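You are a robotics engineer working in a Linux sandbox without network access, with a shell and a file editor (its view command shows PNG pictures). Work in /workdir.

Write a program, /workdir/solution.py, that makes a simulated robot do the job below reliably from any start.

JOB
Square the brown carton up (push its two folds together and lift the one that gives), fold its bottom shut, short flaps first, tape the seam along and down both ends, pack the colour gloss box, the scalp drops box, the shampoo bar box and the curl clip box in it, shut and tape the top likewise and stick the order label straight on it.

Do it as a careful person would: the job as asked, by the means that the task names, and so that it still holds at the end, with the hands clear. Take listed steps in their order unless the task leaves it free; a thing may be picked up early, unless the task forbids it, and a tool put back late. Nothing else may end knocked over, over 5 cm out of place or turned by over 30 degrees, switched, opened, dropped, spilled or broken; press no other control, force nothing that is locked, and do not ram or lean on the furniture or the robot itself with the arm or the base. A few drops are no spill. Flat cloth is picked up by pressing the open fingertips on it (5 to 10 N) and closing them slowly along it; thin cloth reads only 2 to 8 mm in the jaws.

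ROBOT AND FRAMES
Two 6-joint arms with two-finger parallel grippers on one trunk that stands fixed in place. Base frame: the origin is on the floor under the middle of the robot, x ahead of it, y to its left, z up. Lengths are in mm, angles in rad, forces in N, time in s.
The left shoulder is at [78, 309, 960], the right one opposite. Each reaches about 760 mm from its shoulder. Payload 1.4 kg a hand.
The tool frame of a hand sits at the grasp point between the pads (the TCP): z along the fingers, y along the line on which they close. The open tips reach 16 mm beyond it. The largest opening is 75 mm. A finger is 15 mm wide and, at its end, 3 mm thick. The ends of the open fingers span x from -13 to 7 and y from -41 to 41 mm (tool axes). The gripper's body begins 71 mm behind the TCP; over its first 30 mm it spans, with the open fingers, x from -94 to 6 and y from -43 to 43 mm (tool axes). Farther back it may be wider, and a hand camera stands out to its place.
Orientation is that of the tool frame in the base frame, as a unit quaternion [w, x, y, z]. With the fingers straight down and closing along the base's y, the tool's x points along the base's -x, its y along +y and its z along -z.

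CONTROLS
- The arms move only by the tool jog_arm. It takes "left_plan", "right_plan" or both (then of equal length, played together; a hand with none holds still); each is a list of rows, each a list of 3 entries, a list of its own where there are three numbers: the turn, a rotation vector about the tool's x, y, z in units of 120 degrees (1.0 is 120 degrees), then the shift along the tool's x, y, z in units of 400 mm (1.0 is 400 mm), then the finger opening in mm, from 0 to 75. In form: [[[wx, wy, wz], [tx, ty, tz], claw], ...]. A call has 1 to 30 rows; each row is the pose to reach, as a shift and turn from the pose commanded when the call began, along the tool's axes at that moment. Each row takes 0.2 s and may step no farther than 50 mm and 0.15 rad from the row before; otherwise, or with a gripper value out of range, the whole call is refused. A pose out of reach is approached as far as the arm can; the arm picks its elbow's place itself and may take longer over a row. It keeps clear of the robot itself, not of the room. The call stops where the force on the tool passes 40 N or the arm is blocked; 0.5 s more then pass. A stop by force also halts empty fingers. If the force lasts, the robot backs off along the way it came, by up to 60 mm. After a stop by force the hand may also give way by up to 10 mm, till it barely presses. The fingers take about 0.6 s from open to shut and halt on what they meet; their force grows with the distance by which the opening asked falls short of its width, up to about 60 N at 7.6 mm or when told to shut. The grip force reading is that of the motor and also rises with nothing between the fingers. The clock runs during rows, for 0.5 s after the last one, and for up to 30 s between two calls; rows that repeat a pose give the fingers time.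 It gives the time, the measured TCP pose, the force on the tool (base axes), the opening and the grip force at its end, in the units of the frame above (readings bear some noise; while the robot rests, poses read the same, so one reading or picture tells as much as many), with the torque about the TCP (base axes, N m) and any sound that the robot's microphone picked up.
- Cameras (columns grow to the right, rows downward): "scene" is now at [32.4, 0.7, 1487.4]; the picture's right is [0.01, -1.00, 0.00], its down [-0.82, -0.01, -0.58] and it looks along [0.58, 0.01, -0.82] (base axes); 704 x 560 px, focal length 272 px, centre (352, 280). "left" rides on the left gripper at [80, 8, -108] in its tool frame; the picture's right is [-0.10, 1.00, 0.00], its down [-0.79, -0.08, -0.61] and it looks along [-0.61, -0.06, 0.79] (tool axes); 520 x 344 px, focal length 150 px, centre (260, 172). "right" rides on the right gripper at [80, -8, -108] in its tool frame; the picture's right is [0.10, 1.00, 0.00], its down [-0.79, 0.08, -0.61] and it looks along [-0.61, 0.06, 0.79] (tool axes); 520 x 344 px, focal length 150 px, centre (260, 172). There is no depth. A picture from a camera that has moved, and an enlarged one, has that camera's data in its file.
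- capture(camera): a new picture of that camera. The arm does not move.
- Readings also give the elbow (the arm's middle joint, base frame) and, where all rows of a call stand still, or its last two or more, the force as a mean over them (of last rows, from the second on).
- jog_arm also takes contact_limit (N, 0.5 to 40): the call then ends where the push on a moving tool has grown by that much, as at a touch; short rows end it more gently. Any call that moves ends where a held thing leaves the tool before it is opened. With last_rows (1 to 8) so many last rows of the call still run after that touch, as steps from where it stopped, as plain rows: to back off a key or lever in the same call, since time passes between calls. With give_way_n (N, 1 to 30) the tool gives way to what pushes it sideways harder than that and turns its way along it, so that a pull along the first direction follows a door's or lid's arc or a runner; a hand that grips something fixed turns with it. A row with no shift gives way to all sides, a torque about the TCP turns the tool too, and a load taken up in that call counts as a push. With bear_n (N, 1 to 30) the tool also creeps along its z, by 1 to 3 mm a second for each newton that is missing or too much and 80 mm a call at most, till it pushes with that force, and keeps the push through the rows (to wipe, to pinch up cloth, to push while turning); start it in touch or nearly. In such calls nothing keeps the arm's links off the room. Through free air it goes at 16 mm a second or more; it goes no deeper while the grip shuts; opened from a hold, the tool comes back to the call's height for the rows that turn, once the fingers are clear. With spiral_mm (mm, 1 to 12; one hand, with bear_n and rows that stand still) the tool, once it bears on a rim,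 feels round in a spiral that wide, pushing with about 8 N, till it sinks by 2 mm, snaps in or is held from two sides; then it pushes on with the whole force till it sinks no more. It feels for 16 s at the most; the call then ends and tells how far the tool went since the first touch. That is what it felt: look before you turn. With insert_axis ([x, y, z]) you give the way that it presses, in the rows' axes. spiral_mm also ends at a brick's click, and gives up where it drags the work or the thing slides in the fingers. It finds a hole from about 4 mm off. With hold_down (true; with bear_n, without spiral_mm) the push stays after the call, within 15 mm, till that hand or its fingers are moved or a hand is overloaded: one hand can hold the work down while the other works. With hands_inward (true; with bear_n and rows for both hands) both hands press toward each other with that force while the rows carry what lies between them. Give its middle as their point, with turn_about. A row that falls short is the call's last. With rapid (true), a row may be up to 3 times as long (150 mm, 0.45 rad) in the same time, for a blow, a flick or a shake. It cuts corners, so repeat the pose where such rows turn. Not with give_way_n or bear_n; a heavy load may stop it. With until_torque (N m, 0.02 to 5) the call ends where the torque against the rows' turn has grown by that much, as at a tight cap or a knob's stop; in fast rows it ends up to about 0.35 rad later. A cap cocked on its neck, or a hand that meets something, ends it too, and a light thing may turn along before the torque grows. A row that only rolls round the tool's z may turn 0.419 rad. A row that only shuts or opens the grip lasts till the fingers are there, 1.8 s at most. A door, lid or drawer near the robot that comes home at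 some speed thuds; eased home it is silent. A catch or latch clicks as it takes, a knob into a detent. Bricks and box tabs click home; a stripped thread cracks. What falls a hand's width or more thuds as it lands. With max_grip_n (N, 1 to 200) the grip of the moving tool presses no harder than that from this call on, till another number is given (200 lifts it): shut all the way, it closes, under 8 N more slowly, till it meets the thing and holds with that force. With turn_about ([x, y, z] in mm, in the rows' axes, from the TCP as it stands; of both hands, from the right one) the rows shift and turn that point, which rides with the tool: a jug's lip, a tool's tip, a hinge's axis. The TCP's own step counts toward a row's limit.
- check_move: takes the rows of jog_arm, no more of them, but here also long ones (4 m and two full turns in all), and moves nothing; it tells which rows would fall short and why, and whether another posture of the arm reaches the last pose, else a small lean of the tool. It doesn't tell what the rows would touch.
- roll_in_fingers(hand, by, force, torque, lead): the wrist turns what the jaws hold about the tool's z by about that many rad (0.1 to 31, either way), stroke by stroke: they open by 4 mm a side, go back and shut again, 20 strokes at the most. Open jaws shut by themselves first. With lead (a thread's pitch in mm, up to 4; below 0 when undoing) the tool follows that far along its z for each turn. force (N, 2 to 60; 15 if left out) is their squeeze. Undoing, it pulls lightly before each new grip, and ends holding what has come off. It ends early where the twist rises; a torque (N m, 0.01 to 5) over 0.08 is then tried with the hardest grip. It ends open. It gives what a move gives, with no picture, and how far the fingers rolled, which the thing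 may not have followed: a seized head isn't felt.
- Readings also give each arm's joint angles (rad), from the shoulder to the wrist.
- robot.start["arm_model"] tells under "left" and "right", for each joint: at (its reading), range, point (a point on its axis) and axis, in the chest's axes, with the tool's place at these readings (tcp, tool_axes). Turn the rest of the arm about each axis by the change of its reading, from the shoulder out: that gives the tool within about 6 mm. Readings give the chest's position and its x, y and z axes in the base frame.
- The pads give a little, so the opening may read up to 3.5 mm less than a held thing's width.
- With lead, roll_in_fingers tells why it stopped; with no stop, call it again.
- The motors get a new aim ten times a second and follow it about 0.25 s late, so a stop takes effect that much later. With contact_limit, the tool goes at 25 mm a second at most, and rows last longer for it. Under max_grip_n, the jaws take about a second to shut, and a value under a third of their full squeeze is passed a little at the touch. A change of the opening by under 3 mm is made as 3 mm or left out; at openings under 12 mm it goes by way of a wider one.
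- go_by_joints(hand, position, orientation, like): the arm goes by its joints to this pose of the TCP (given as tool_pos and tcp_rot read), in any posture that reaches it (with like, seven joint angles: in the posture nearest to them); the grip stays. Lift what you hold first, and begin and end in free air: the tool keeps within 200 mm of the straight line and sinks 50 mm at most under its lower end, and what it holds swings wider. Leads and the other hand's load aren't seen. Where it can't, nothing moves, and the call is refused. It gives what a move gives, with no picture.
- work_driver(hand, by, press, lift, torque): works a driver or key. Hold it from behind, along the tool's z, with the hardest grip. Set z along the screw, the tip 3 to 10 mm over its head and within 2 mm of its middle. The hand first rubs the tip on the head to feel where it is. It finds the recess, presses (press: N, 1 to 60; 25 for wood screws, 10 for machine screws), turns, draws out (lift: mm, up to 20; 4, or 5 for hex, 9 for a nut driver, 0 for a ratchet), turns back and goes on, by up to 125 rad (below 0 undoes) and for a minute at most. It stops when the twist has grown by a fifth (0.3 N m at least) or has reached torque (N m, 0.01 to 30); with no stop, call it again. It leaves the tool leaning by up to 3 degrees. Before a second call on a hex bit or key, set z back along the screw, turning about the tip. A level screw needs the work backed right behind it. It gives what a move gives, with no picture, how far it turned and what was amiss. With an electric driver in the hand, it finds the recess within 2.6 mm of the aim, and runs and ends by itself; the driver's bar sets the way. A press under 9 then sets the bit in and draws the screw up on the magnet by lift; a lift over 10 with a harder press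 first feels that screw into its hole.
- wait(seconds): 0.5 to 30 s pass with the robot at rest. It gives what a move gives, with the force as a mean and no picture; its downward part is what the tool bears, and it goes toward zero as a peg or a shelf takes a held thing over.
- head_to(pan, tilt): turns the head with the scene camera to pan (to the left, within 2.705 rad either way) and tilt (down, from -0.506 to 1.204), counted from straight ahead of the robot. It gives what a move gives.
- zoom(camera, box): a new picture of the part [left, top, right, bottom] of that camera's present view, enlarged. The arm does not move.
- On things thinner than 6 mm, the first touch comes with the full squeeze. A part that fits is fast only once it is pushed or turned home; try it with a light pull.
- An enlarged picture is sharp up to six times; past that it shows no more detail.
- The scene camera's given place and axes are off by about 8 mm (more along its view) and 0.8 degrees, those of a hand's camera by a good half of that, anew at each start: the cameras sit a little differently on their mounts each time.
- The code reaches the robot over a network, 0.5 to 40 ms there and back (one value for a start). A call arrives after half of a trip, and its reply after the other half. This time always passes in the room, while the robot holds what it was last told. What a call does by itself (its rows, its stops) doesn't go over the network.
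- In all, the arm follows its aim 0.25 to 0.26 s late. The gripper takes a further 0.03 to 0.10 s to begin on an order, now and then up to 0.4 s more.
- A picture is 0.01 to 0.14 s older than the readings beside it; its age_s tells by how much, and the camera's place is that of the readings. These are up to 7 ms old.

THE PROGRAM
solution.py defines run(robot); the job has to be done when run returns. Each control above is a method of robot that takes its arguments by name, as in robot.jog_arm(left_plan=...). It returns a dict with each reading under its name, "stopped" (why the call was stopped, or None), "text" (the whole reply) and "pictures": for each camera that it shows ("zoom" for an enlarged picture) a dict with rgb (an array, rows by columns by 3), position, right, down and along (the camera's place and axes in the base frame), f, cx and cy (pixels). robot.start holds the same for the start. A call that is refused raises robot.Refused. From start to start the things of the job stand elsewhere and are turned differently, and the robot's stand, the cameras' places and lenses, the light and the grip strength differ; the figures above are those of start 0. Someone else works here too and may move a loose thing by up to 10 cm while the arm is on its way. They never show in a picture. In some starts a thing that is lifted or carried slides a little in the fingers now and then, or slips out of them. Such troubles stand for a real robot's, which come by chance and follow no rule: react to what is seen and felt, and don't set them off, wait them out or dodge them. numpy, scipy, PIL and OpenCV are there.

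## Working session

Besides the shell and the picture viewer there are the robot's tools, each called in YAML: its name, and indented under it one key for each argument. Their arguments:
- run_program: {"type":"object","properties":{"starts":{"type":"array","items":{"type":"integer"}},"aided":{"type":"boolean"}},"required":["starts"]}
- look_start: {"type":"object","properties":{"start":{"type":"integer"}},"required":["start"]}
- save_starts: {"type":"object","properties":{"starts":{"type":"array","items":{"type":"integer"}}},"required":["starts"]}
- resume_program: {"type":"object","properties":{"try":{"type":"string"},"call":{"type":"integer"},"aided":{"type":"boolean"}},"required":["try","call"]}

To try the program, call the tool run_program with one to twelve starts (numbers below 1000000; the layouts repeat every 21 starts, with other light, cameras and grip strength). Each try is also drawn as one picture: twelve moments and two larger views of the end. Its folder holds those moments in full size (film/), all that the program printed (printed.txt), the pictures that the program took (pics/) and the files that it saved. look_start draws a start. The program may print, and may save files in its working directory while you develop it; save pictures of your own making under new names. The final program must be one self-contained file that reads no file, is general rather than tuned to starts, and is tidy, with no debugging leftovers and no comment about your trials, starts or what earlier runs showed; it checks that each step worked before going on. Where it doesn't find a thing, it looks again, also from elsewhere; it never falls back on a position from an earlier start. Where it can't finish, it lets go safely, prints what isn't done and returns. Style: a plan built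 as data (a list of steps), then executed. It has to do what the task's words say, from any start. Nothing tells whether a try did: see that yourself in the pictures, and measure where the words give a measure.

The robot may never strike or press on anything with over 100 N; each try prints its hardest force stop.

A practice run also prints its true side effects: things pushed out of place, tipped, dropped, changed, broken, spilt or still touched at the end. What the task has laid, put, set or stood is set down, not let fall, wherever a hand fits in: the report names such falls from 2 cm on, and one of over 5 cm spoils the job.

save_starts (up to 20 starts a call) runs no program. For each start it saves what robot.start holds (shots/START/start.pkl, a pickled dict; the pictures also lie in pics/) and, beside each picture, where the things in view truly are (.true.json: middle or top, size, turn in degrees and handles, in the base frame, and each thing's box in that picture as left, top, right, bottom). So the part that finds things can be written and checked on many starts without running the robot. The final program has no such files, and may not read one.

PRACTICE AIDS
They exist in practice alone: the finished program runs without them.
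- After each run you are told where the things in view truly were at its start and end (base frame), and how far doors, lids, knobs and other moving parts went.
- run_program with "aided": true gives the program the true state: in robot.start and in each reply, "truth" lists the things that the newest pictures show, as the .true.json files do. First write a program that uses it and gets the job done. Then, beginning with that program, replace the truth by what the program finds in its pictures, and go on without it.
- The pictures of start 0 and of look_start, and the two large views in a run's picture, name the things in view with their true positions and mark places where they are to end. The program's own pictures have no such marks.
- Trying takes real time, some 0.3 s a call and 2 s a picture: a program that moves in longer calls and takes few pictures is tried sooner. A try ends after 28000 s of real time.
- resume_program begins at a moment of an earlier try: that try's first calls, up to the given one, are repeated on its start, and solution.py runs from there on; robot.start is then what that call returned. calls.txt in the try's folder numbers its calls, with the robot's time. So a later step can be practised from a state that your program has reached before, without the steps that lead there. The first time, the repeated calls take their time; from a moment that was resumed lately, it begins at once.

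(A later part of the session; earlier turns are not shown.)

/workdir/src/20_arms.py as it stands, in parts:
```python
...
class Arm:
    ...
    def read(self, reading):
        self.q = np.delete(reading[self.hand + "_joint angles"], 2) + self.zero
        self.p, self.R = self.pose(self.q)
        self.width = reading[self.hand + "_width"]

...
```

```bash
cd /workdir; cat src/30_things.py src/60_job.py src/70_carton.py
```

```text
# ---------------------------------------------------------------- the things of the job

TABLE = 740.0
LENGTH, WIDTH, HEIGHT, BOARD, FLAP = 220.0, 150.0, 96.0, 3.5, 76.0
WALLS = ("front", "right", "back", "left")
BOTTOM, TOP = -1, 1
BOXES = {"colour gloss box": (36, 125, 36), "scalp drops box": (36, 100, 36), "shampoo bar box": (50, 70, 30), "curl clip box": (45, 65, 25)}
TRUNK = [standing(0, 0, 0, 0, (100, 100, 1550)), standing(10, 0, 832, 0, (304, 864, 29))]


@dataclass
class Carton:
    """Its axes run along the front wall from right to left, from front to back, and from bottom to top.

    The angle between its walls is 2 when it is flat; a flap's angle is 0 in line with its wall and 90 when shut.
    """
    centre: np.ndarray
    axes: np.ndarray
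    angle: float = 90.0
    flaps: dict = field(default_factory=lambda: dict.fromkeys(product(WALLS, (BOTTOM, TOP)), 0.0))

    @property
    def along(self):
        return self.axes[:, 0]

    def creases(self):
        """The middles of the four creases between the walls, from the front wall's left end round."""
        long, short = LENGTH * self.along, WIDTH * (sin(self.angle) * self.axes[:, 1] - cos(self.angle) * self.along)
        return [self.centre + (i * long + j * short) / 2 for i, j in ((1, -1), (-1, -1), (-1, 1), (1, 1))]

    def wall(self, name):
        """A wall, with its x along it, its y inward and its z toward the top."""
        k = WALLS.index(name)
        a, b = (self.creases() * 2)[k:k + 2]
        axes = frame(self.axes[:, 2], x=a - b)
        return Solid((a + b) / 2 - axes[:, 1] * BOARD / 2, axes, vec(norm(a - b), BOARD, HEIGHT - (0, 8)[k % 2]))

    def hinge(self, name, end):
        """The middle of a flap's crease, the way its wall runs on from there, and the way inward."""
        wall = self.wall(name)
        return wall.at(0, 0, end * wall.size[2] / 2), end * wall.axes[:, 2], wall.axes[:, 1]

    def on_flap(self, name, end, angle, radius, off=0.0):
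        """A point so far from a flap's crease and so far off its outer face, with the flap at this angle."""
        point, on, inward = self.hinge(name, end)
        return point + radius * (cos(angle) * on + sin(angle) * inward) + (BOARD / 2 + off) * (sin(angle) * on - cos(angle) * inward)

    def flap(self, name, end):
        wall, point = self.wall(name), self.hinge(name, end)[0]
        middle = self.on_flap(name, end, self.flaps[name, end], FLAP / 2, -BOARD / 2)
        return Solid(middle, frame(middle - point, x=wall.axes[:, 0]), vec(wall.size[0] - 4, BOARD, FLAP))

    def solids(self):
        return [self.wall(name) for name in WALLS] + [self.flap(*key) for key in self.flaps]

    def floor(self):
        return min(solid.corners()[:, 2].min() for solid in self.solids())

    def put(self, xy, axes=None, **changes):
        """The same carton at rest on the table somewhere else."""
        there = replace(self, centre=vec(xy[0], xy[1], 0), axes=self.axes if axes is None else axes, **changes)
        return replace(there, centre=there.centre + (TABLE - there.floor()) * EZ)

    def folded(self, names, end, angle):
        return replace(self, flaps={**self.flaps, **{(name, end): angle for name in names}})

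    def sheared(self, angle):
        """At another angle, with the front wall where it is."""
        there = replace(self, angle=angle)
        return replace(there, centre=self.centre + self.creases()[0] - there.creases()[0])


# The tape gun, in its own axes: from the handle to the roller, toward the blade's side, and up as it lies.
GUN_SIZE, GUN_WEIGHT, GUN_MASS_CENTRE = vec(307, 125, 58), 4.5, vec(18, -2, -2)
HANDLE, ROLL, ROLLER, ROLLER_RADIUS = vec(-50, -17.5, -4), vec(36, 9, 0), vec(141.5, -50, 0), 12.0
GUN_SPHERES = np.array([(u, -17.5, -4, 22) for u in range(-135, -30, 25)] + [(*(ROLL + 30 * heading(a)), 33) for a in range(0, 360, 60)]
                       + [(141.5, -50, n, 13) for n in (-16, 0, 16)] + [(100, -30, -18, 18), (122, -35, -14, 17), (122, -32, 12, 15)])


def gun_parts(gun):
    parts = (((-89, -17.5, -4), (128, 22, 40)), (ROLL, (100, 100, 58)), ((110, -35, 0), (87, 55, 58)))
    return [Solid(gun.at(*middle), gun.axes, vec(*size)) for middle, size in parts]


# ---------------------------------------------------------------- the job

class Job:
    """What is known of the table, and the means to look and to move."""

    def __init__(self, robot):
        self.body = Body(robot)
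        self.things = {}
        self.carton = self.gun = self.held = None

    def solids(self, *without):
        solids = TRUNK + [solid for name, solid in self.things.items() if name not in without]
        return solids + ([] if "carton" in without else self.carton.solids()) + ([] if "gun" in without or self.held else gun_parts(self.gun))

    def travel(self, exact=0, without=(), **goals):
        self.body.travel(self.solids(*without), exact, **goals)

    def aims(self, hand, stations, options):
        """Of these tool axes, the ones that the arm takes most easily; stations gives the waypoints for each, among their solids."""
        eases = [(min(self.body.ease(hand, stations(R), 0.0), 1.0) - R[2, 2] / 20, R) for R in options]
        return sorted(eases, key=lambda pair: -pair[0])

    def aim(self, hand, stations, options):
        ease, R = self.aims(hand, stations, options)[0]
        log("aim", hand, round(ease, 2), R[:, 2].round(2).tolist(), R[:, 0].round(2).tolist())
        return R

    def aim_both(self, stations, options, together=slice(None)):
        """Tool axes for each hand, such that the hands also keep apart at the stations that they take together."""
        ranked = {h: [(ease, R, [self.body.arms[h].spheres_at(way)[6:] for way, _ in stations(h, R)[together]])
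                      for ease, R in self.aims(h, lambda R: stations(h, R), options[h] if isinstance(options, dict) else options)[:60]] for h in SIDE}

        def score(pair, high):
            ease = min(pair[0][0], pair[1][0])
            return ease if ease <= high else min(ease, *(apart(a, b) / 25 for a, b in zip(pair[0][2], pair[1][2])))

        pair, ease = best_of(product(*ranked.values()), score)
        log("aim both", round(ease, 2), [(round(e, 2), R[:, 2].round(2).tolist(), R[:, 0].round(2).tolist()) for e, R, _ in pair])
        return {h: choice[1] for h, choice in zip(SIDE, pair)}


@lru_cache(maxsize=None)
def downward(most):
    """Tool axes that lean by up to so much from straight down, to all sides and at every roll."""
    leans = [(0, 0)] + [(lean, side) for lean in range(12, most + 1, 12) for side in np.linspace(0, 360, 6 + lean // 4, endpoint=False)]
    return [rot(heading(side + 90), -lean) @ rot(EZ, roll) @ DOWN for lean, side in leans for roll in range(0, 360, 30)]


def astride(across, leans=range(-60, 61, 5)):
    """Tool axes that close along this level line, at any lean."""
    return [frame(rot(across, lean) @ -EZ, y=side * across) for lean in leans for side in (1, -1)]


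# ---------------------------------------------------------------- squaring and turning the carton

class Squaring:
    """The hands' places for squaring a flat carton: the left one pins the ledge by which the lower layer's flap
    stands out, and so holds the left fold, while the right one pushes the right fold toward it and lifts it."""

    def __init__(self, flat):
        self.along = along = unit(level(flat.along))
        self.away = away = np.cross(along, EZ)
        left_fold, self.hinge = (level(crease) + TABLE * EZ for crease in flat.creases()[:2])
        self.ledge = left_fold - 115 * along - (HEIGHT / 2 + FLAP) * away
        self.pin = frame(0.75 * away - 0.4 * along - EZ, y=away)
        self.slant = frame(0.3 * away + 0.7 * along - 0.7 * EZ, x=-away)

    def pinning(self, depth, height, force=ZERO):
        return tip_at(self.ledge + depth * self.away + height * EZ, self.pin, force=force)

    def pushing(self, angle, radius, tilt=None, push=0.0, height=0.0):
        R = self.slant if tilt is None else frame(sin(tilt) * self.along - cos(tilt) * EZ, x=-self.away)
        point = self.hinge + radius * (sin(angle) * EZ - cos(angle) * self.along) + height * EZ
        return tip_at(point, R, force=push * (self.along + EZ / 3))


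def clear_the_way(job):
    """Slide the flat carton to where it can be squared and bent past square without touching anything."""
    flat, around = job.carton, job.solids("carton")
    loose = job.solids("carton", "table")

    def score(shift, high):
        there = flat.put(flat.centre[:2] + shift[:2], rot(EZ, shift[2] - azimuth(flat.along)) @ flat.axes)
        plan, cost = Squaring(there), norm(shift[:2]) / 400 + abs(shift[2] - azimuth(flat.along)) / 200
        ease = min(1.0, (plan.ledge[0] - job.edge) / 15)
        checks = (lambda: job.body.ease("right", [(plan.pushing(0, 166, 25), around), (plan.pushing(21, 141, 45), around), (plan.pushing(137, 110), around)]),
                  lambda: job.body.ease("left", [(plan.pinning(-8, 4), around)]),
                  lambda: min(clearance(there.sheared(angle).solids(), loose) for angle in (2, 135)) / 8)
        for check in checks:
            if ease - cost > high:
                ease = min(ease, check())
        return ease - cost

    shifts = sorted(product(range(-60, 101, 10), range(-90, 91, 10), range(75, 111, 5)), key=lambda s: norm(s[:2]))
    shift, ease = best_of(shifts, score)
    log('spot', shift, round(ease, 2))
    goal = flat.put(flat.centre[:2] + shift[:2], rot(EZ, shift[2] - azimuth(flat.along)) @ flat.axes)
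    if norm(shift[:2]) > 0 or abs(shift[2] - azimuth(flat.along)) > 3:
        slide(job, goal, {"left": (115, 5, -15), "right": (-115, 5, -15)})


def slide(job, goal, spots):
    """Drag the carton over the table with a fingertip on each of two spots, given in its own axes."""
    body, start = job.body, job.carton
    twist = wrap(azimuth(goal.along) - azimuth(start.along))
    course = {h: [start.centre + f * (goal.centre - start.centre) + rot(EZ, f * twist) @ start.axes @ spot for f in np.linspace(0, 1, 5)]
              for h, spot in spots.items()}
    among = job.solids(), job.solids("carton")
    R = job.aim_both(lambda h, axes: [(tip_at(course[h][k], axes), among[k]) for k in (0, -1)], downward(36))
    job.travel(**{h: tip_at(points[0] + 35 * EZ, R[h]) for h, points in course.items()})
    body.move(**{h: tip_at(points[0] + 8 * EZ, R[h]) for h, points in course.items()}, exact=1)
    body.move(**{h: tip_at(points[0], R[h], force=-6 * EZ) for h, points in course.items()}, hold=1, tag='press')
    body.move(**{h: [tip_at(b, R[h], force=2.5 * unit(b - a + 1e-6) - 6 * EZ) for a, b in zip(points, points[1:])] for h, points in course.items()},
              step=6, hold=1, tag='slid')
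    body.move(**{h: [tip_at(points[-1], R[h]), tip_at(points[-1] + 40 * EZ, R[h])] for h, points in course.items()})
    job.carton = goal
    log('goal', goal.centre); see(job, 'slid')


def square_up(job):
    body, flat = job.body, job.carton
    plan = Squaring(flat)
    job.travel(left=plan.pinning(-12, 35), right=plan.pushing(0, 166, 25, height=35))
    body.move(plan.pinning(-8, 10), plan.pushing(0, 166, 25, height=10), exact=1)
    body.move(plan.pinning(-8, 0, -2 * EZ), plan.pushing(0, 166, 25, height=-6), hold=2, tag='table')
    table = body.left.tip[2] - TABLE
    for depth in (-8, 1, 5, 8):
        body.move(plan.pinning(depth, table + 6), exact=3)
    body.move(plan.pinning(8, table + 3, 2 * plan.away - 12 * EZ), hold=2, tag='press')
    peek(job, body.left.tip, 70, 'left')
    body.move(right=plan.pushing(0, 142, 25, 2, height=-6), step=4, hold=2, tag='touch')
    body.move(right=[plan.pushing(angle, 141, tilt, 3) for angle, tilt in ((6, 25), (13, 32), (21, 45))], step=3, turn=2, hold=1, tag='lift')
    see(job, 'lifted')
    body.move(right=[plan.pushing(angle, radius, push=push) for angle, radius, push in ((30, 135, 3), (42, 125, 3), (60, 120, 1), (80, 120, 1), (100, 120, 1))],
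              step=8, turn=3)
    body.move(right=[plan.pushing(120, 112), plan.pushing(137, 110)], step=8, hold=2, tag='over')
    see(job, 'over')
    peek(job, body.left.tip, 70, 'left')
    body.wait(6)
    body.move(right=[plan.pushing(angle, 110) for angle in (120, 100, 80, 60)], step=12)
    body.move([plan.pinning(8, 15), plan.pinning(-35, 30)], plan.pushing(60, 150), step=15)
    job.carton = flat.sheared(85)
    see(job, 'rest')


def on_flap(flap, hold, grip):
    """The jaws on a flap: so far along it, slanted so much in its plane, and with the camera to this side."""
    shift, slant, side = hold
    along, normal, out = flap.axes.T
    return Way(flap.at(shift, 0, 10), frame(sin(slant) * along - cos(slant) * out, y=side * normal), grip, ZERO, ZERO)


def stand_up(job, xy, yaw):
    """Take the lying carton by the upper of its near flaps and turn it up, to stand at this place."""
    body, start = job.body, job.carton
    end = TOP if start.axes[0, 2] < 0 else BOTTOM
    key = ("back" if start.axes[2, 1] > 0 else "front", end)
    axis = unit(np.cross(EZ, -end * start.axes[:, 2]))
    twist = wrap(yaw - azimuth(axis))

    def station(turned, share, lift):
        there = start.put(start.centre[:2] + share * (xy - start.centre[:2]), rot(EZ, share * twist) @ rot(axis, turned) @ start.axes)
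        return replace(there, centre=there.centre + lift * EZ)

    course = [station(0, 0, 0), station(12, 0.1, 10), station(30, 0.4, 14), station(55, 0.8, 14), station(78, 1, 12), station(90, 1, -3)]
    among = [(c.flap(*key), job.solids("carton") + [s for s in c.solids() if norm(s.centre - c.flap(*key).centre) > 1]) for c in course]

    def ease(choice, high):
        hand, *hold = choice
        stations = [(on_flap(flap, hold, 50 if k in (0, 5) else 4), solids) for k, (flap, solids) in enumerate(among)]
        cost = abs(hold[0]) / 500 + abs(hold[1]) / 500
        return min(body.ease(hand, stations, high + cost), 1) - cost

    (hand, *hold), comfort = best_of(product(SIDE, (0, -25, 25, -50, 50), range(-60, 61, 5), (1, -1)), ease)
    log('hold', hand, hold, round(comfort, 2))
    take = on_flap(course[0].flap(*key), hold, 50)
    job.travel(**{hand: take.moved(-70 * take.R[:, 2])})
    body.move(**{hand: take}, step=15, exact=1)
    body.move(**{hand: Way(grip=0.0)}, hold=9, max_grip_n=25, tag='clamped')
    body.move(**{hand: [on_flap(c.flap(*key), hold, 0.0) for c in course[1:-1]]}, step=14, turn=5, tag='led')
    body.move(**{hand: on_flap(course[-1].flap(*key), hold, 0.0)}, step=8, turn=4, exact=1, tag='set')
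    body.move(**{hand: Way(grip=50.0)}, hold=2, max_grip_n=200)
    free = body.arms[hand].goal
    body.move(**{hand: free.moved(-55 * free.R[:, 2])}, step=20)
    job.carton = station(90, 1, 0)
    see(job, 'free')


def pinch_spots(carton, axis, point):
    """Spots on the two walls across this axis of the carton, in line with this point, for the hand on either side:
    each one's place and the way into its wall, in the carton's axes."""
    side, out = np.sign(carton.axes[1, axis]), np.eye(3)[axis]
    place = (point - carton.centre) @ carton.axes * (1 - out)
    return {h: (place + side * SIDE[h] * ((LENGTH, WIDTH)[axis] / 2 + BOARD) * out, -side * SIDE[h] * out) for h in SIDE}


def lead(job, course, spots, force, weighs=None):
    """Lead the carton through these poses with a fingertip on each of two spots, each also weighing on it so much."""
    body, around = job.body, job.solids("carton")
    weighs = weighs or [0.0] * len(course)

    def touch(hand, R, k, push):
        place, way = spots[hand]
        tip = touching(course[k].centre + course[k].axes @ place, course[k].axes @ way, R, push)
        return replace(tip, force=tip.force - weighs[k] * EZ) if push > 0 else tip

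    last = len(course) - 1
    marks = [(0, -25), (last, -25)] + [(k, 0) for k in {0, last // 3, 2 * last // 3, last}]
    among = [around + course[k].solids() for k, _ in marks]
    options = {h: [R for R in downward(72) if min(R[:, 2] @ c.axes @ spots[h][1] for c in course) > 0.25] for h in SIDE}
    R = job.aim_both(lambda h, axes: [(touch(h, axes, *mark), solids) for mark, solids in zip(marks, among)], options)

    def both(stations, push):
        return {h: [touch(h, R[h], k, push) for k in stations] for h in SIDE}

    job.travel(**{h: touch(h, R[h], 0, -25) for h in SIDE})
    body.move(**both([0], -7), exact=2, tag='near')
    body.move(**both([0], force), step=4, hold=1, tag='pinch')
    for k in range(1, len(course), 3):
        body.move(**both(range(k, min(k + 3, last + 1)), force), step=10, hold=1)
        job.carton = course[min(k + 2, last)]
        log('   want', job.carton.centre, round(azimuth(job.carton.along), 1), np.degrees(np.arccos(job.carton.axes[2, 2])).round()); see(job, 'led', 500, keep=False)
    body.move(**both([last], 0), step=4)
    body.move(**both([last], -25), step=8)
    job.carton = course[-1]
    see(job, 'free', 500)


def shove(job, xy, twist, axis=0):
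    """Slide the standing carton to this place and turn it by so much."""
    start = job.carton
    course = [start.put(start.centre[:2] + f * (xy - start.centre[:2]), rot(EZ, f * twist) @ start.axes)
              for f in np.linspace(0, 1, 3 + int(abs(twist) / 12))]
    lead(job, course, pinch_spots(start, axis, start.centre + 22 * EZ), 4)


def spin(job, xy, yaw):
    """Turn the carton end for end, a stroke at a time, each by the pair of walls that face the hands."""
    goal = azimuth(-seam_way(job.carton)) + wrap(yaw - azimuth(seam_way(job.carton)), 180)
    side = np.sign(job.carton.along[1])
    for _ in range(5):
        left = (goal - azimuth(side * job.carton.along) + 90) % 360 - 90
        if abs(left) < 8:
            return
        lines = [(azimuth(job.carton.axes[:, axis]) - 32) % 180 + 32 for axis in (0, 1)]
        axis = int(np.argmin(lines))
        shove(job, xy, min(left, 137 - lines[axis]), axis)


def tip_over(job, reach):
    """Tip the carton away from the robot onto its next face, no part of it going farther out than reach."""
    start = job.carton
    axis = seam_way(start)
    away = np.cross(axis, EZ)

    def extent(carton):
        spread = np.vstack([solid.corners() for solid in carton.solids()])
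        return (spread @ away).max(), spread[spread[:, 2] < TABLE + 1.5] @ away

    far = extent(start)[0]
    course = []
    for angle in (0, 6, 14, 24, 34, 45, 57, 70, 82, 90):
        there = start.put(start.centre[:2], rot(axis, angle) @ start.axes)
        out, feet = extent(there)
        shift = min(far - (feet.max() if angle < 90 else feet.min()), far + reach - out)
        course.append(replace(there, centre=there.centre + shift * away))
    corner = max(start.wall("left").corners(), key=lambda point: point @ (away + EZ))
    lead(job, course, pinch_spots(start, 0, corner - 16 * (away + EZ)), 5, [0, 1.5, 1.5, 1.5, 1, 0.5, 0.5, 0.5, 0.5, 0.5])
```

```bash
cd /workdir; cat src/72_flaps.py src/74_tape.py; cat dev/harness.py; cat dev/mk.sh dev/last.sh
```

```text
def pressing(carton, name, end, angle, R, push):
    """The fingertips near the edge of a flap's outer face at this angle; a push under 0 is a gap of so many mm."""
    point = carton.on_flap(name, end, angle, 63, 3 + max(-push, 0))
    normal = unit(point - carton.on_flap(name, end, angle, 63, 100))
    return tip_at(point, R, force=max(push, 0) * np.clip(angle / 25, 0, 1) * normal)


def fold_pair(job, names, end, angle, force):
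    """Fold two facing flaps at once, one with each hand, so that their pushes balance."""
    body, carton = job.body, job.carton
    names = dict(zip(SIDE, sorted(names, key=lambda name: -carton.wall(name).centre[1])))
    among = {a: job.solids("carton") + carton.folded(names.values(), end, a).solids() for a in (0, 45, 90, angle)}
    R = job.aim_both(lambda h, axes: [(pressing(carton, names[h], end, a, axes, 0 if a else -22), solids) for a, solids in among.items()], downward(60))

    def both(angles, push):
        return {h: [pressing(carton, names[h], end, a, R[h], push) for a in angles] for h in names}

    job.travel(exact=1, **{h: pressing(carton, names[h], end, 0, R[h], -22) for h in names})
    body.move(**both([0], -9), exact=2, tag='near')
    for angles in ((0, 10, 20, 30), (45, 60), np.linspace(60, angle, 6)[1:]):
        body.move(**both(angles, force), step=6, hold=1, tag='fold')
        see(job, f'folding {angles}', 420, keep=False)
    body.wait(6)
    body.move(**both(np.linspace(angle, 0.45 * angle, 6), 0), step=10)
    body.move(**both([0.4 * angle], -10), step=10, tag='back')
    see(job, 'back', 420)


def on_seam(carton, end, along, above=0.0, aside=0.0):
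    """A point on the shut end of the carton, so far from its middle toward the robot's left and away from it."""
    d = seam_way(carton)
    return carton.centre + along * d + aside * np.cross(d, EZ) + ((HEIGHT + BOARD) / 2 + above) * EZ


def seam_way(carton):
    return unit(level(carton.along)) * np.sign(carton.along[1])


def hold_shut(job, end, force):
    body, carton = job.body, job.carton
    shut = carton.folded(WALLS, end, 90)
    among = job.solids("carton") + shut.solids()
    R = job.aim("left", lambda axes: [(tip_at(on_seam(carton, end, 65, above), axes, 44), among) for above in (0, 60)], astride(np.cross(seam_way(carton), EZ)))
    job.travel(exact=1, left=tip_at(on_seam(carton, end, 65, 62), R, 50))
    body.move(left=[tip_at(on_seam(carton, end, 65, 38), R, 50), tip_at(on_seam(carton, end, 65, 15), R, 44, -0.7 * force * EZ), tip_at(on_seam(carton, end, 65, 1), R, 40, -force * EZ)],
              step=6, hold=2, tag='shut')
    job.carton = shut
    see(job, 'held', 420)
# ---------------------------------------------------------------- taping

def on_handle(gun, twist, grip):
    u, w, n = (rot(EZ, twist) @ gun.axes).T
    return Way(gun.at(*HANDLE), frame(sin(20) * u - cos(20) * n, y=-w), grip, ZERO, ZERO)


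def take_gun(job):
    body, arm = job.body, job.body.right
    twist = max(range(0, 16, 3), key=lambda t: min(arm.margin(on_handle(job.gun, t, OPEN)), 0.15) - t / 1000)
    take = on_handle(job.gun, twist, OPEN)
    log('twist', twist, arm.margin(take))
    job.travel(right=take.moved(70 * EZ))
    body.move(right=take, step=15, exact=2, tag='down')
    body.move(right=Way(grip=0.0), hold=3, tag='shut')
    axes = rot(EZ, azimuth(-arm.R[:, 1]) - 90)
    grasped = job.gun.at(*HANDLE)
    grasped = grasped + axes[:, 1] * (axes[:, 1] @ (arm.p - grasped))
    job.gun = Solid(grasped - axes @ HANDLE, axes, GUN_SIZE)
    job.held = held = Solid(arm.R.T @ (job.gun.centre - arm.p), arm.R.T @ job.gun.axes, GUN_SIZE)
    job.grasp = held.centre
    arm.load = Load(GUN_WEIGHT, held.at(*GUN_MASS_CENTRE), np.array([(*held.at(*s[:3]), s[3]) for s in GUN_SPHERES]))
    body.move(right=arm.goal.moved(90 * EZ), step=12, hold=1, tag='lifted')
    peek(job, arm.p + 60 * arm.R[:, 0], 400, 'right')


def rolling(job, end, s, h, pitch, force=ZERO):
    """The gun with its roller so far along the seam and above it, and its handle so steeply ahead."""
    d = seam_way(job.carton)
    u, w = -cos(pitch) * d - sin(pitch) * EZ, cos(pitch) * EZ - sin(pitch) * d
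    R = np.column_stack([u, w, np.cross(u, w)]) @ job.held.axes.T
    lever = R @ job.held.at(*ROLLER)
    return Way(on_seam(job.carton, end, s, h) - lever, R, 0.0, force, np.cross(lever, force) / 1000)


def put_gun(job):
    body, arm = job.body, job.body.right
    R = job.gun.axes @ job.held.axes.T
    down = Way(job.gun.centre - R @ job.grasp, R, 0.0, ZERO, ZERO)
    job.travel(right=down.moved(60 * EZ))
    body.move(right=down.moved(10 * EZ), step=12, exact=1, tag='low')
    arm.load, job.held = Load(), None
    body.move(right=down, step=4, hold=2, tag='set')
    body.move(right=replace(down, grip=OPEN), hold=2)
    body.move(right=replace(down.moved(70 * EZ), grip=OPEN), step=15)
    see_gun(job)


def let_go(job):
    held = job.body.left.goal
    job.body.move(left=[held.moved(ZERO, ZERO), held.moved(45 * EZ, ZERO)], step=15)
    job.travel(left=Way(vec(320, 330, 1000), DOWN, OPEN))


def tape(job, end, upto):
    body, d = job.body, seam_way(job.carton)
    half = LENGTH / 2 + BOARD
    job.travel(right=rolling(job, end, -half - 45, -58, 88))
    see_held(job)
    body.move(right=rolling(job, end, -half - 22, -58, 88), step=10, exact=2, tag='near')
    body.move(right=rolling(job, end, -half - 12, -58, 88, 4 * d), step=4, hold=1, tag='press')
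    body.move(right=rolling(job, end, -half - 12, -2, 88, 4 * d + 1.5 * EZ), step=6, tag='up')
    body.move(right=[rolling(job, end, -half - 12, 10, 88), rolling(job, end, -half - 8, 22, 88), rolling(job, end, -half + 4, 22, 88)], step=5, exact=1, tag='round')
    body.move(right=rolling(job, end, -half + 4, 12, 88, -6 * EZ), step=5, hold=1, tag='down')
    body.move(right=rolling(job, end, -35, 12, 80, 1.5 * d - 6 * EZ), step=8, hold=1, tag='along')
    if body.right.miss()[0] > 20:
        raise Failed("the tape gun is caught")
    let_go(job)
    body.move(right=rolling(job, end, upto, 12, 65, 1.5 * d - 6 * EZ), step=8, hold=1, tag='along')
    body.move(right=[rolling(job, end, upto, 12, 65), rolling(job, end, upto, 50, 65)], step=8)
    see(job, 'taped', 420)

# ================================================================ development harness
import pickle, base64, time, traceback, json
np.set_printoptions(precision=1, suppress=True, linewidth=200)


def log(*a):
    with open('out.txt', 'a') as f: print(*a, file=f)


class Proxy:
    def __init__(self, robot, n=0):
        self.r, self.n, self.start, self.Refused = robot, n, robot.start, robot.Refused
        self.truth = robot.start.get('truth'); self.read = {k: list(map(float, np.atleast_1d(v))) for k, v in robot.start.items() if k.startswith(('left_', 'right_'))}
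    def __getattr__(self, name):
        f = getattr(self.r, name)
        def call(**k):
            self.n += 1
            out = f(**k)
            if 'left_tool_pos' in out: self.read = {k: list(map(float, np.atleast_1d(v))) for k, v in out.items() if k.startswith(('left_', 'right_'))}
            if name in ('capture', 'zoom'):
                self.truth = out.get('truth')
                with open('truth.jsonl', 'a') as g: g.write(json.dumps(dict(n=self.n, call=name, args=k, read=self.read, truth=self.truth)) + '\n')
            if out.get('stopped'): log('  STOP', self.n, out['stopped'])
            return out
        return call
    def __reduce__(self): return (dict, ())


_move = Body.move
def move(self, left=None, right=None, tag='', **k):
    for h, ws in (('left', left), ('right', right)):
        if ws is not None:
            last = self.arms[h].goal; m = 9
            for w in ws if isinstance(ws, list) else [ws]:
                last = w.after(last); m = min(m, self.arms[h].margin(last))
            if m < 0.04: log('  !! reach', tag, h, round(m, 2))
    ok = _move(self, left, right, **k)
    if tag:
        for h, ws in (('left', left), ('right', right)):
            a = self.arms[h]
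            if ws is not None: log(f"  {tag} #{self.robot.n} t={self.last['t']} {h[0]} tip={a.tip} e={a.p - a.goal.p} re={np.degrees(rotvec(a.R @ a.goal.R.T))} w={a.width}")
    return ok
Body.move = move


_nodes = Router.nodes
def nodes(self):
    out = _nodes(self)
    if out is None: log('  no route', self.arm.hand, [(int(g.argmin()), round(float(g.min()))) for _, g in self.ends], len(self.retreats(self.start)), len(self.retreats(self.end)), self.start.round(2).tolist(), self.end.round(2).tolist())
    return out
Router.nodes = nodes


def project(pic, X):
    d = np.asarray(X, float) - pic["position"]
    z = d @ pic["along"]
    return np.stack([pic["cx"] + pic["f"] * (d @ pic["right"]) / z, pic["cy"] + pic["f"] * (d @ pic["down"]) / z], -1)


def peek(job, X, size, cam='scene'):
    """zoom picture round X"""
    robot = job.body.robot
    if cam != 'scene' or getattr(job, '_scene', None) is None:
        base = robot.capture(camera=cam)['pictures'][cam]
        base = dict(base, shape=base['rgb'].shape, rgb=None)
        if cam == 'scene': job._scene = base
    else: base = job._scene
    u, v = project(base, X); H, W = base['shape'][:2]
    w = min(W, size * base['f'] / ((np.array(X) - base['position']) @ base['along'])); h = w * H / W
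    u = np.clip(u, w / 2, W - w / 2); v = np.clip(v, h / 2, H - h / 2)
    return robot.zoom(camera=cam, box=[int(u - w / 2), int(v - h / 2), int(u + w / 2), int(v + h / 2)])['pictures']['zoom']


def true_carton(truth, prior):
    T = {t['name'].replace('brown carton', '').strip(): t for t in truth if t['name'].startswith('brown carton')}
    c = replace(prior, flaps=dict(prior.flaps))
    for w in ('right', 'left', 'back'):
        if w + ' wall' in T: c.angle = T[w + ' wall']['now'] if w != 'back' else 180 - T['back wall']['now']
    for (w, e) in c.flaps:
        k = f"{w} {'top' if e > 0 else 'bottom'} flap"
        if k in T: c.flaps[w, e] = T[k]['now']
    def at(x): return replace(c, centre=c.centre + x[:3], axes=Rotation.from_rotvec(x[3:] / 100).as_matrix() @ c.axes)
    def res(x):
        m = at(x); r = [x * 0.01]
        for w in WALLS:
            k = '' if w == 'front' else w + ' wall'
            if k in T: r.append(m.wall(w).centre - T[k]['centre'])
            for e in (-1, 1):
                k = f"{w} {'top' if e > 0 else 'bottom'} flap"
                if k in T: r.append(m.hinge(w, e)[0] - T[k]['pivot'])
        return np.concatenate(r)
    s = optimize.least_squares(res, np.zeros(6))
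    return at(s.x), float(np.abs(s.fun).max()), T


def see(job, tag='', size=620, keep=True):
    peek(job, job.carton.centre, size)
    c, err, T = true_carton(job.body.robot.truth, job.carton)
    fl = ' '.join(f"{k.split()[0][0]}{k.split()[1][0]}={t['now']:.0f}" for k, t in sorted(T.items()) if 'flap' in k)
    up = c.axes[:, np.argmax(np.abs(c.axes[2]))]; up = up * np.sign(up[2])
    log(f"  SEE {tag} #{job.body.robot.n} c={c.centre} psi={azimuth(c.along):.1f} up={(up[:2]*57.3)} ang={c.angle:.1f} {fl} err={err:.1f}")
    if keep: job.carton = c
    return c


def see_gun(job, size=450):
    peek(job, job.gun.centre, size)
    t = [t for t in job.body.robot.truth if t['name'] == 'red tape gun'][0]
    log('  GUN', t)
    job.gun = Solid(vec(*t['centre']), rot(EZ, t['yaw']), GUN_SIZE)


def see_held(job):
    arm = job.body.right
    for cam in ('scene', 'right', 'left'):
        if cam == 'scene': peek(job, arm.p + arm.R @ job.held.centre, 450)
        else: job.body.robot.capture(camera=cam)
        t = [t for t in job.body.robot.truth if t['name'] == 'red tape gun']
        if t:
            c = arm.R.T @ (vec(*t[0]['centre']) - arm.p); log('  HELD', cam, job.held.centre, '->', c, t[0]['tilt'], t[0]['handles'])
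            job.held = replace(job.held, centre=c); return
    log('  HELD not seen')


def true_survey(job):
    robot = job.body.robot
    for h, zero, shift in (('left', (0.69, 0.35, -0.49, -4.44, 1.61, -0.68), (-18, 1.5, 2.7)), ('right', (0.46, 0.35, -0.09, 2.05, 1.33, -0.91), (10, 1, 4.1))):
        job.body.arms[h].__init__(h, job.body.last, np.radians(zero), vec(*shift))
    job.body.take(robot.head_to(pan=-0.3, tilt=0.95))
    job.body.travel(TRUNK + [standing(800, 0, 0, 0, (1100, 2000, 800))], left=Way(vec(300, 430, 960), DOWN, OPEN), right=Way(vec(200, -560, 960), rot(EZ, -45) @ DOWN, OPEN))
    truth = robot.capture(camera='scene')['truth']
    T = {t['name']: t for t in robot.start['truth'] + truth}
    log({k: (t.get('centre'), t.get('size'), t.get('yaw')) for k, t in T.items() if not k.startswith('brown carton ')})
    for k in list(BOXES) + ['label feeder', 'carton leaflet', 'red tape gun']:
        if k in T: job.things[k] = Solid(vec(*T[k]['centre']), rot(EZ, T[k]['yaw']), vec(*T[k]['size']))
    g = job.things.pop('red tape gun', Solid(vec(464, -536, 769), rot(EZ, 10), vec(307, 125, 58))); job.gun = g
    job.things.setdefault('carton leaflet', standing(769, -240, TABLE, -90, (420, 193, 265)))
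    job.edge = 254; job.things['table'] = standing(job.edge + 400, 0, TABLE - 40, 0, (800, 2000, 40))
    a = heading(T['brown carton']['yaw'] + 180)
    prior = Carton(vec(*T['brown carton']['centre']) - 75 * a, np.column_stack([a, EZ, np.cross(a, EZ)]), 2.0)
    job.carton = true_carton(list(T.values()), prior)[0]


def run(robot):
    g = globals()
    first = 0
    if g.get('STATE'):
        first, n, job = pickle.loads(base64.b64decode(STATE))
        job = thaw(job); job.body.robot = Proxy(robot, n)
        job.body.last = dict(job.body.last); vars(job).setdefault('held', None)
        job.things = {k: v for k, v in job.things.items() if not k.startswith('gun ')}
    else:
        job = Job(Proxy(robot))
    names = [s[0] for s in STEPS]
    if isinstance(first, str): first = names.index(first) + 1
    for name, step, *args in STEPS[first:]:
        t0 = time.process_time()
        try:
            step(job, *args)
        except Exception:
            log(traceback.format_exc()[-900:]); print('failed in', name); return
        log(f"== {name} done #{job.body.robot.n} t={job.body.last['t']} cpu={time.process_time() - t0:.1f}")
        job.body.last = {k: v for k, v in job.body.last.items() if k not in ('pictures', 'truth', 'arm_model')}
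        with open(f'state_{name}.txt', 'w') as f:
            f.write(f"{job.body.robot.n} " + base64.b64encode(pickle.dumps((name, job.body.robot.n, freeze(job)))).decode())


def freeze(o):
    if isinstance(o, Proxy): return None
    if isinstance(o, np.ndarray): return ('__array__', o.tolist(), o.shape, str(o.dtype))
    if isinstance(o, dict): return {k: freeze(v) for k, v in o.items()}
    if isinstance(o, list): return [freeze(v) for v in o]
    if isinstance(o, tuple): return tuple(freeze(v) for v in o)
    if isinstance(o, np.generic): return o.item()
    if type(o).__name__ in globals() and hasattr(o, '__dict__'): return ('__obj__', type(o).__name__, freeze(vars(o)))
    return o


def thaw(o):
    if isinstance(o, tuple) and o and isinstance(o[0], str) and o[0] == '__array__': return np.array(o[1], o[3]).reshape(o[2])
    if isinstance(o, tuple) and o and isinstance(o[0], str) and o[0] == '__obj__':
        x = object.__new__(globals()[o[1]]); x.__dict__.update(thaw(o[2]))
        if isinstance(x, Body): x.left, x.right = x.arms['left'], x.arms['right']
        return x
    if isinstance(o, dict): return {k: thaw(v) for k, v in o.items()}
    if isinstance(o, list): return [thaw(v) for v in o]
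    if isinstance(o, tuple): return tuple(thaw(v) for v in o)
    return o



def gaze(job, hand, target, toward, distance=300, size=None, within=25, avoid=()):
    arm = job.body.arms[hand]; solids = job.solids()
    others = [job.body.arms[OTHER[hand]].spheres_at(w) for w in [job.body.arms[OTHER[hand]].goal, *avoid]]
    def way(R): return Way(target - distance * R[:, 2] - R @ vec(80, 8 * SIDE[hand], -108), R, arm.goal.grip, ZERO, ZERO)
    base = frame(toward, x=np.cross(toward, vec(.3, .2, .9)))
    opts = [base @ rot(heading(a), l) @ rot(EZ, r) for l in (0, within / 2, within) for a in range(0, 360, 45 if l else 360) for r in range(0, 360, 30)]
    def score(R, high):
        e = min(1, job.body.ease(hand, [(way(R), solids)], high))
        return (e if e <= high else min(e, *(apart(arm.spheres_at(way(R)), o) / 50 for o in others))) - (1 - R[:, 2] @ unit(toward))
    R, e = best_of(opts, score); log('gaze', round(e, 2), R[:, 2].round(2).tolist())
    job.travel(**{hand: way(R)})
    if size: peek(job, target, size, hand)
#!/bin/bash
# mk.sh experiment.py [run step] : solution.py = src/* + harness + experiment (+ the state after that step of that run)
cd /workdir
cat src/[1-8]*.py dev/harness.py $1 > solution.py
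if [ -n "$2" ]; then d=$(ls -d runs/$2*); read n s < $d/state_$3.txt; echo "STATE='$s'" >> solution.py; echo "resume $(basename $d) call $n: $(grep "^$n " $d/calls.txt)"; fi
python3 -m py_compile solution.py; date
#!/bin/bash
# usage: last.sh ncols scale [first count] ; montage of zooms of last run
d=$(ls -d /workdir/runs/*/ | tail -1); [ -n "$RUN" ] && d=/workdir/runs/$RUN/
python3 - "$d" "$@" <<'PY'
import sys,glob,os
from PIL import Image, ImageDraw
d=sys.argv[1]; n=int(sys.argv[2]); s=float(sys.argv[3])
fs=sorted(glob.glob(d+'pics/*zoom.png'))
if len(sys.argv)>4:
    a=int(sys.argv[4]); fs=fs[a:]
    if len(sys.argv)>5: fs=fs[:int(sys.argv[5])]
w=int(704*s); h=max(int(w*Image.open(f).height/Image.open(f).width) for f in fs)
W=Image.new('RGB',(w*n,h*((len(fs)+n-1)//n)))
for j,f in enumerate(fs):
    im=Image.open(f).convert("RGB"); im=im.rotate(180) if im.width==520 and os.environ.get("FLIP") else im; im=im.resize((w,int(im.height*w/im.width)),Image.LANCZOS); ImageDraw.Draw(im).text((3,3),f.split('/')[-1][:-9],fill=(0,255,255))
    W.paste(im,(w*(j%n),h*(j//n)))
W.save('/workdir/v/a.png'); print(d,len(fs))
PY
```

```bash
cd /workdir; ls runs | tail -12; cat dev/x12.py; cat dev/x11.py; ls runs/051*/ runs/051*/pics; tail -1 runs/051*/truth.jsonl | python3 -c "
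import sys,json
d=json.loads(sys.stdin.read())
for t in d['truth']: print(t)"; cat runs/043*/out.txt | tail -30
```

```text
040_start12
041_start12
042_start12
043_start12
044_start12
045_start12
046_start12
047_start12
048_start12
049_start12
050_start12
051_start12
half = LENGTH / 2 + BOARD
def test(job, end=BOTTOM):
    body, d = job.body, seam_way(job.carton)
    body.move(right=[rolling(job, end, -40, 12, 80), rolling(job, end, -50, 50, 80)], step=8)
    let_go(job)
    job.grasp=job.held.centre
    put_gun(job)
    gaze(job,'right',on_seam(job.carton,end,-half,-30), unit(d-0.4*EZ), 220, 200)
    see(job,'end',420)
STEPS=[('tape',None),('test',test)]
half = LENGTH / 2 + BOARD
def test(job, end=BOTTOM):
    body, d = job.body, seam_way(job.carton)
    held = body.left.goal
    body.move(left=[held.moved(ZERO, ZERO), held.moved(45 * EZ, ZERO)], step=15)
    job.travel(right=rolling(job, end, -half - 45, -58, 88))
    see_held(job)
    R=None
    for F,pitch,h0,h1 in ((6,88,-58,-30),(9,88,-58,-30),(6,115,-58,-30),(9,115,-30,-58),(12,100,-58,-8)):
        see(job,'now',420); d = seam_way(job.carton)
        spot=on_seam(job.carton,end,half,-35)
        if R is None:
            R=job.aim('left',lambda a:[(touching(spot,-d,a,p),job.solids()) for p in (-25,0)],[a for a in downward(72) if a[:,2]@-d>0.5])
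            job.travel(left=touching(spot,-d,R,-25))
        body.move(touching(spot,-d,R,-7),rolling(job, end, -half - 20, h0, pitch), step=15, exact=2, tag='near')
        body.move(touching(spot,-d,R,F),rolling(job, end, -half - 12, h0, pitch, F * d), step=4, hold=3, tag='press')
        body.move(right=rolling(job, end, -half - 12, h1, pitch, F * d+np.sign(h1-h0)*EZ), step=5, hold=1, tag='roll')
        log('   force', body.last['right_force'])
        body.move([touching(spot,-d,R,0),touching(spot,-d,R,-20)],[rolling(job, end, -half - 12, h1, pitch),rolling(job, end, -half - 32, h1, pitch)],step=6)
        w=rolling(job,end,-half-90,-80,88); c=on_seam(job.carton,end,-half-90,-80); T=rot(d,25)
        body.move(right=[rolling(job,end,-half-70,-60,88),replace(w,p=c+T@(w.p-c),R=T@w.R)],step=25)
        peek(job,on_seam(job.carton,end,-half,-35),260,'right')
        body.move(right=rolling(job,end,-half-60,-58,88),step=25)
STEPS=[('hold2',None),('test',test)]
runs/051_start12/:
calls.txt
film
film.png
out.txt
pics
printed.txt
solution.py
state_test.txt
truth.jsonl

runs/051_start12/pics:
163_zoom.json
163_zoom.png
175_zoom.json
175_zoom.png
178_right.json
178_right.png
179_zoom.json
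179_zoom.png
180_zoom.json
180_zoom.png
{'name': 'brown carton', 'centre': [377.0, -170.0, 864.0], 'size': [220.0, 96.0, 4.0], 'yaw': -70.0, 'tilt': 90, 'foot_top_z': [816.0, 912.0]}
{'name': 'colour gloss box', 'centre': [359.0, 245.0, 758.0], 'size': [36.0, 125.0, 36.0], 'yaw': 14.0, 'tilt': 0, 'foot_top_z': [740.0, 776.0]}
{'name': 'brown carton inside', 'top': [449.0, -144.0, 906.0], 'size': [208.0, 138.0], 'yaw': -70.0}
{'name': 'scalp drops box', 'centre': [491.0, 96.0, 758.0], 'size': [36.0, 100.0, 36.0], 'yaw': 84.0, 'tilt': 0, 'foot_top_z': [740.0, 776.0]}
{'name': 'shampoo bar box', 'centre': [310.0, 81.0, 755.0], 'size': [50.0, 70.0, 30.0], 'yaw': -53.0, 'tilt': 0, 'foot_top_z': [740.0, 770.0]}
{'name': 'curl clip box', 'centre': [533.0, 201.0, 752.0], 'size': [45.0, 65.0, 25.0], 'yaw': -28.0, 'tilt': 0, 'foot_top_z': [740.0, 765.0]}
{'name': 'order label', 'centre': [590.0, 80.0, 815.0], 'size': [76.0, 114.0, 0.0], 'yaw': -90.0, 'tilt': 0, 'foot_top_z': [814.0, 816.0]}
{'name': 'brown carton right wall', 'centre': [488.0, -250.0, 864.0], 'moves': 'turns', 'axis': [0.0, 0.0, 1.0], 'pivot': [416.0, -273.0, 864.0], 'now': 89.3, 'shut_open': [90.0, 0.0]}
{'name': 'brown carton right bottom flap', 'centre': [475.0, -214.0, 908.0], 'handles': [[442.0, -194.0, 908.0]], 'moves': 'turns', 'axis': [-0.94, -0.33, 0.0], 'pivot': [488.0, -250.0, 908.0], 'now': 90.0, 'shut_open': [90.0, 0.0]}
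{'name': 'brown carton right top flap', 'centre': [488.0, -250.0, 782.0], 'handles': [[488.0, -250.0, 752.0]], 'moves': 'turns', 'axis': [0.94, 0.33, 0.0], 'pivot': [488.0, -250.0, 820.0], 'now': -0.0, 'shut_open': [90.0, 0.0]}
{'name': 'brown carton front bottom flap', 'centre': [413.0, -157.0, 912.0], 'handles': [[428.0, -114.0, 912.0]], 'moves': 'turns', 'axis': [-0.35, 0.94, 0.0], 'pivot': [377.0, -170.0, 912.0], 'now': 90.3, 'shut_open': [90.0, 0.0]}
{'name': 'red tape gun', 'centre': [457.0, -527.0, 769.0], 'size': [307.0, 125.0, 58.0], 'yaw': 24.0, 'tilt': 0, 'foot_top_z': [740.0, 798.0], 'handles': [[379.0, -581.0, 769.0]]}
{'name': 'brown carton front top flap', 'centre': [377.0, -170.0, 778.0], 'handles': [[378.0, -170.0, 748.0]], 'moves': 'turns', 'axis': [0.35, -0.94, 0.0], 'pivot': [377.0, -170.0, 816.0], 'now': 0.7, 'shut_open': [90.0, 0.0]}
{'name': 'brown carton back bottom flap', 'centre': [486.0, -132.0, 912.0], 'handles': [[470.0, -176.0, 912.0]], 'moves': 'turns', 'axis': [0.35, -0.94, 0.0], 'pivot': [522.0, -119.0, 912.0], 'now': 90.3, 'shut_open': [90.0, 0.0]}
{'name': 'brown carton back wall', 'centre': [522.0, -119.0, 864.0], 'moves': 'turns', 'axis': [0.0, 0.0, 1.0], 'pivot': [558.0, -223.0, 864.0], 'now': 90.7, 'shut_open': [90.0, 0.0]}
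{'name': 'brown carton left bottom flap', 'centre': [423.0, -76.0, 908.0], 'handles': [[456.0, -96.0, 908.0]], 'moves': 'turns', 'axis': [0.94, 0.33, 0.0], 'pivot': [411.0, -40.0, 908.0], 'now': 90.0, 'shut_open': [90.0, 0.0]}
== up done #97 t=175.8 cpu=0.0
twist 15 0.1878113060171922
  down #100 t=185.5 r tip=[ 422.6 -558.9  750.1] e=[-0.1  0.7  0.1] re=[0.1 0.2 0.1] w=74.5
  shut #101 t=186.8 r tip=[ 425.5 -562.   750.1] e=[ 2.5 -2.2  0.1] re=[-0.5 -0.5 -0.6] w=21.8
[ 457.4 -528.1  769. ] 24.440828062924098 [{'name': 'red tape gun', 'centre': [459.0, -527.0, 769.0], 'size': [307.0, 125.0, 58.0], 'yaw': 24.0, 'tilt': 0, 'foot_top_z': [740.0, 799.0], 'handles': [[381.0, -580.0, 769.0]]}]
  lifted #103 t=189.5 r tip=[ 424.8 -557.2  838.3] e=[ 1.9  2.4 -1.7] re=[ 0.2 -0.3  0.2] w=21.8
== gun done #105 t=189.5 cpu=0.3
aim left 1.04 [0.2, -0.54, -0.82] [-0.28, 0.77, -0.57]
  shut #108 t=199.8 l tip=[425.2 -79.2 915. ] e=[-3.8  3.9  0.5] re=[ 1.1  0.  -0.1] w=40.0
  SEE held #109 c=[ 449.5 -144.7  864. ] psi=110.1 up=[ 0. -0.] ang=89.3 bb=90 fb=90 ft=1 lb=90 lt=-0 rb=90 err=0.4
== hold done #109 t=199.8 cpu=0.3
  near #113 t=213.5 r tip=[ 524.1 -290.4 1044.8] e=[ 1.3 -0.6  0.4] re=[ 0.1 -0.4 -0.2] w=21.8
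  SEE s=-113.5 #116 c=[ 449.5 -144.7  864. ] psi=110.1 up=[ 0. -0.] ang=89.3 bb=90 fb=90 ft=1 lb=90 lt=-0 rb=90 err=0.4
    [{'name': 'red tape gun', 'centre': [504.0, -317.0, 995.0], 'size': [307.0, 125.0, 58.0], 'yaw': -36.0, 'tilt': 91, 'foot_top_z': [839.0, 1151.0], 'handles': [[495.0, -299.0, 1088.0]]}]
  press #117 t=215.2 r tip=[ 519.3 -281.1 1044.3] e=[ 0.  -0.7  0. ] re=[ 0.4  0.1 -0.4] w=21.8
  SEE s=-113.5 #120 c=[ 449.5 -144.8  864. ] psi=110.1 up=[0. 0.] ang=89.3 bb=90 fb=90 lb=90 lt=-0 rb=90 err=0.3
    [{'name': 'red tape gun', 'centre': [499.0, -310.0, 993.0], 'size': [307.0, 125.0, 58.0], 'yaw': -51.0, 'tilt': 90, 'foot_top_z': [838.0, 1148.0], 'handles': [[492.0, -292.0, 1086.0]]}]
  up #121 t=217.7 r tip=[ 520.6 -277.4 1095.7] e=[1.2 2.7 6. ] re=[ 0.3 -1.2  0.7] w=21.8
  SEE s=-113.5 #124 c=[ 449.5 -144.7  864. ] psi=110.1 up=[ 0. -0.] ang=89.3 bb=90 fb=90 ft=1 lb=90 lt=-0 rb=90 err=0.4
    [{'name': 'red tape gun', 'centre': [501.0, -308.0, 1044.0], 'size': [307.0, 125.0, 58.0], 'yaw': -29.0, 'tilt': 92, 'foot_top_z': [887.0, 1200.0], 'handles': [[491.0, -290.0, 1137.0]]}]
  round #125 t=220.2 r tip=[ 515.1 -272.1 1111.9] e=[-0.1 -3.   0.6] re=[-0.4 -0.4 -0.3] w=21.8
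  SEE s=-113.5 #128 c=[ 449.5 -144.7  864. ] psi=110.1 up=[ 0. -0.] ang=89.3 bb=90 fb=90 ft=1 lb=90 lt=-0 rb=90 err=0.4
    [{'name': 'red tape gun', 'centre': [495.0, -302.0, 1063.0], 'size': [307.0, 125.0, 58.0], 'yaw': -48.0, 'tilt': 91, 'foot_top_z': [906.0, 1219.0], 'handles': [[487.0, -282.0, 1155.0]]}]
  along #129 t=223.8 r tip=[ 480.1 -168.7 1121.4] e=[-0.9  6.4  7.8] re=[ 1.9 -1.2  1.1] w=21.8
  SEE s=-60 #132 c=[ 449.5 -144.7  864. ] psi=110.1 up=[ 0. -0.] ang=89.3 bb=90 fb=90 ft=1 lb=90 lt=-0 rb=90 err=0.4
    [{'name': 'red tape gun', 'centre': [463.0, -201.0, 1073.0], 'size': [307.0, 125.0, 58.0], 'yaw': -54.0, 'tilt': 92, 'foot_top_z': [911.0, 1236.0], 'handles': [[449.0, -173.0, 1163.0]]}]
== tape done #132 t=223.8 cpu=0.8
```

```bash
cd /workdir; FLIP=1 RUN=$(basename $(ls -d runs/051*)) dev/last.sh 2 1.0
```

```text
/workdir/runs/051_start12/ 4
```

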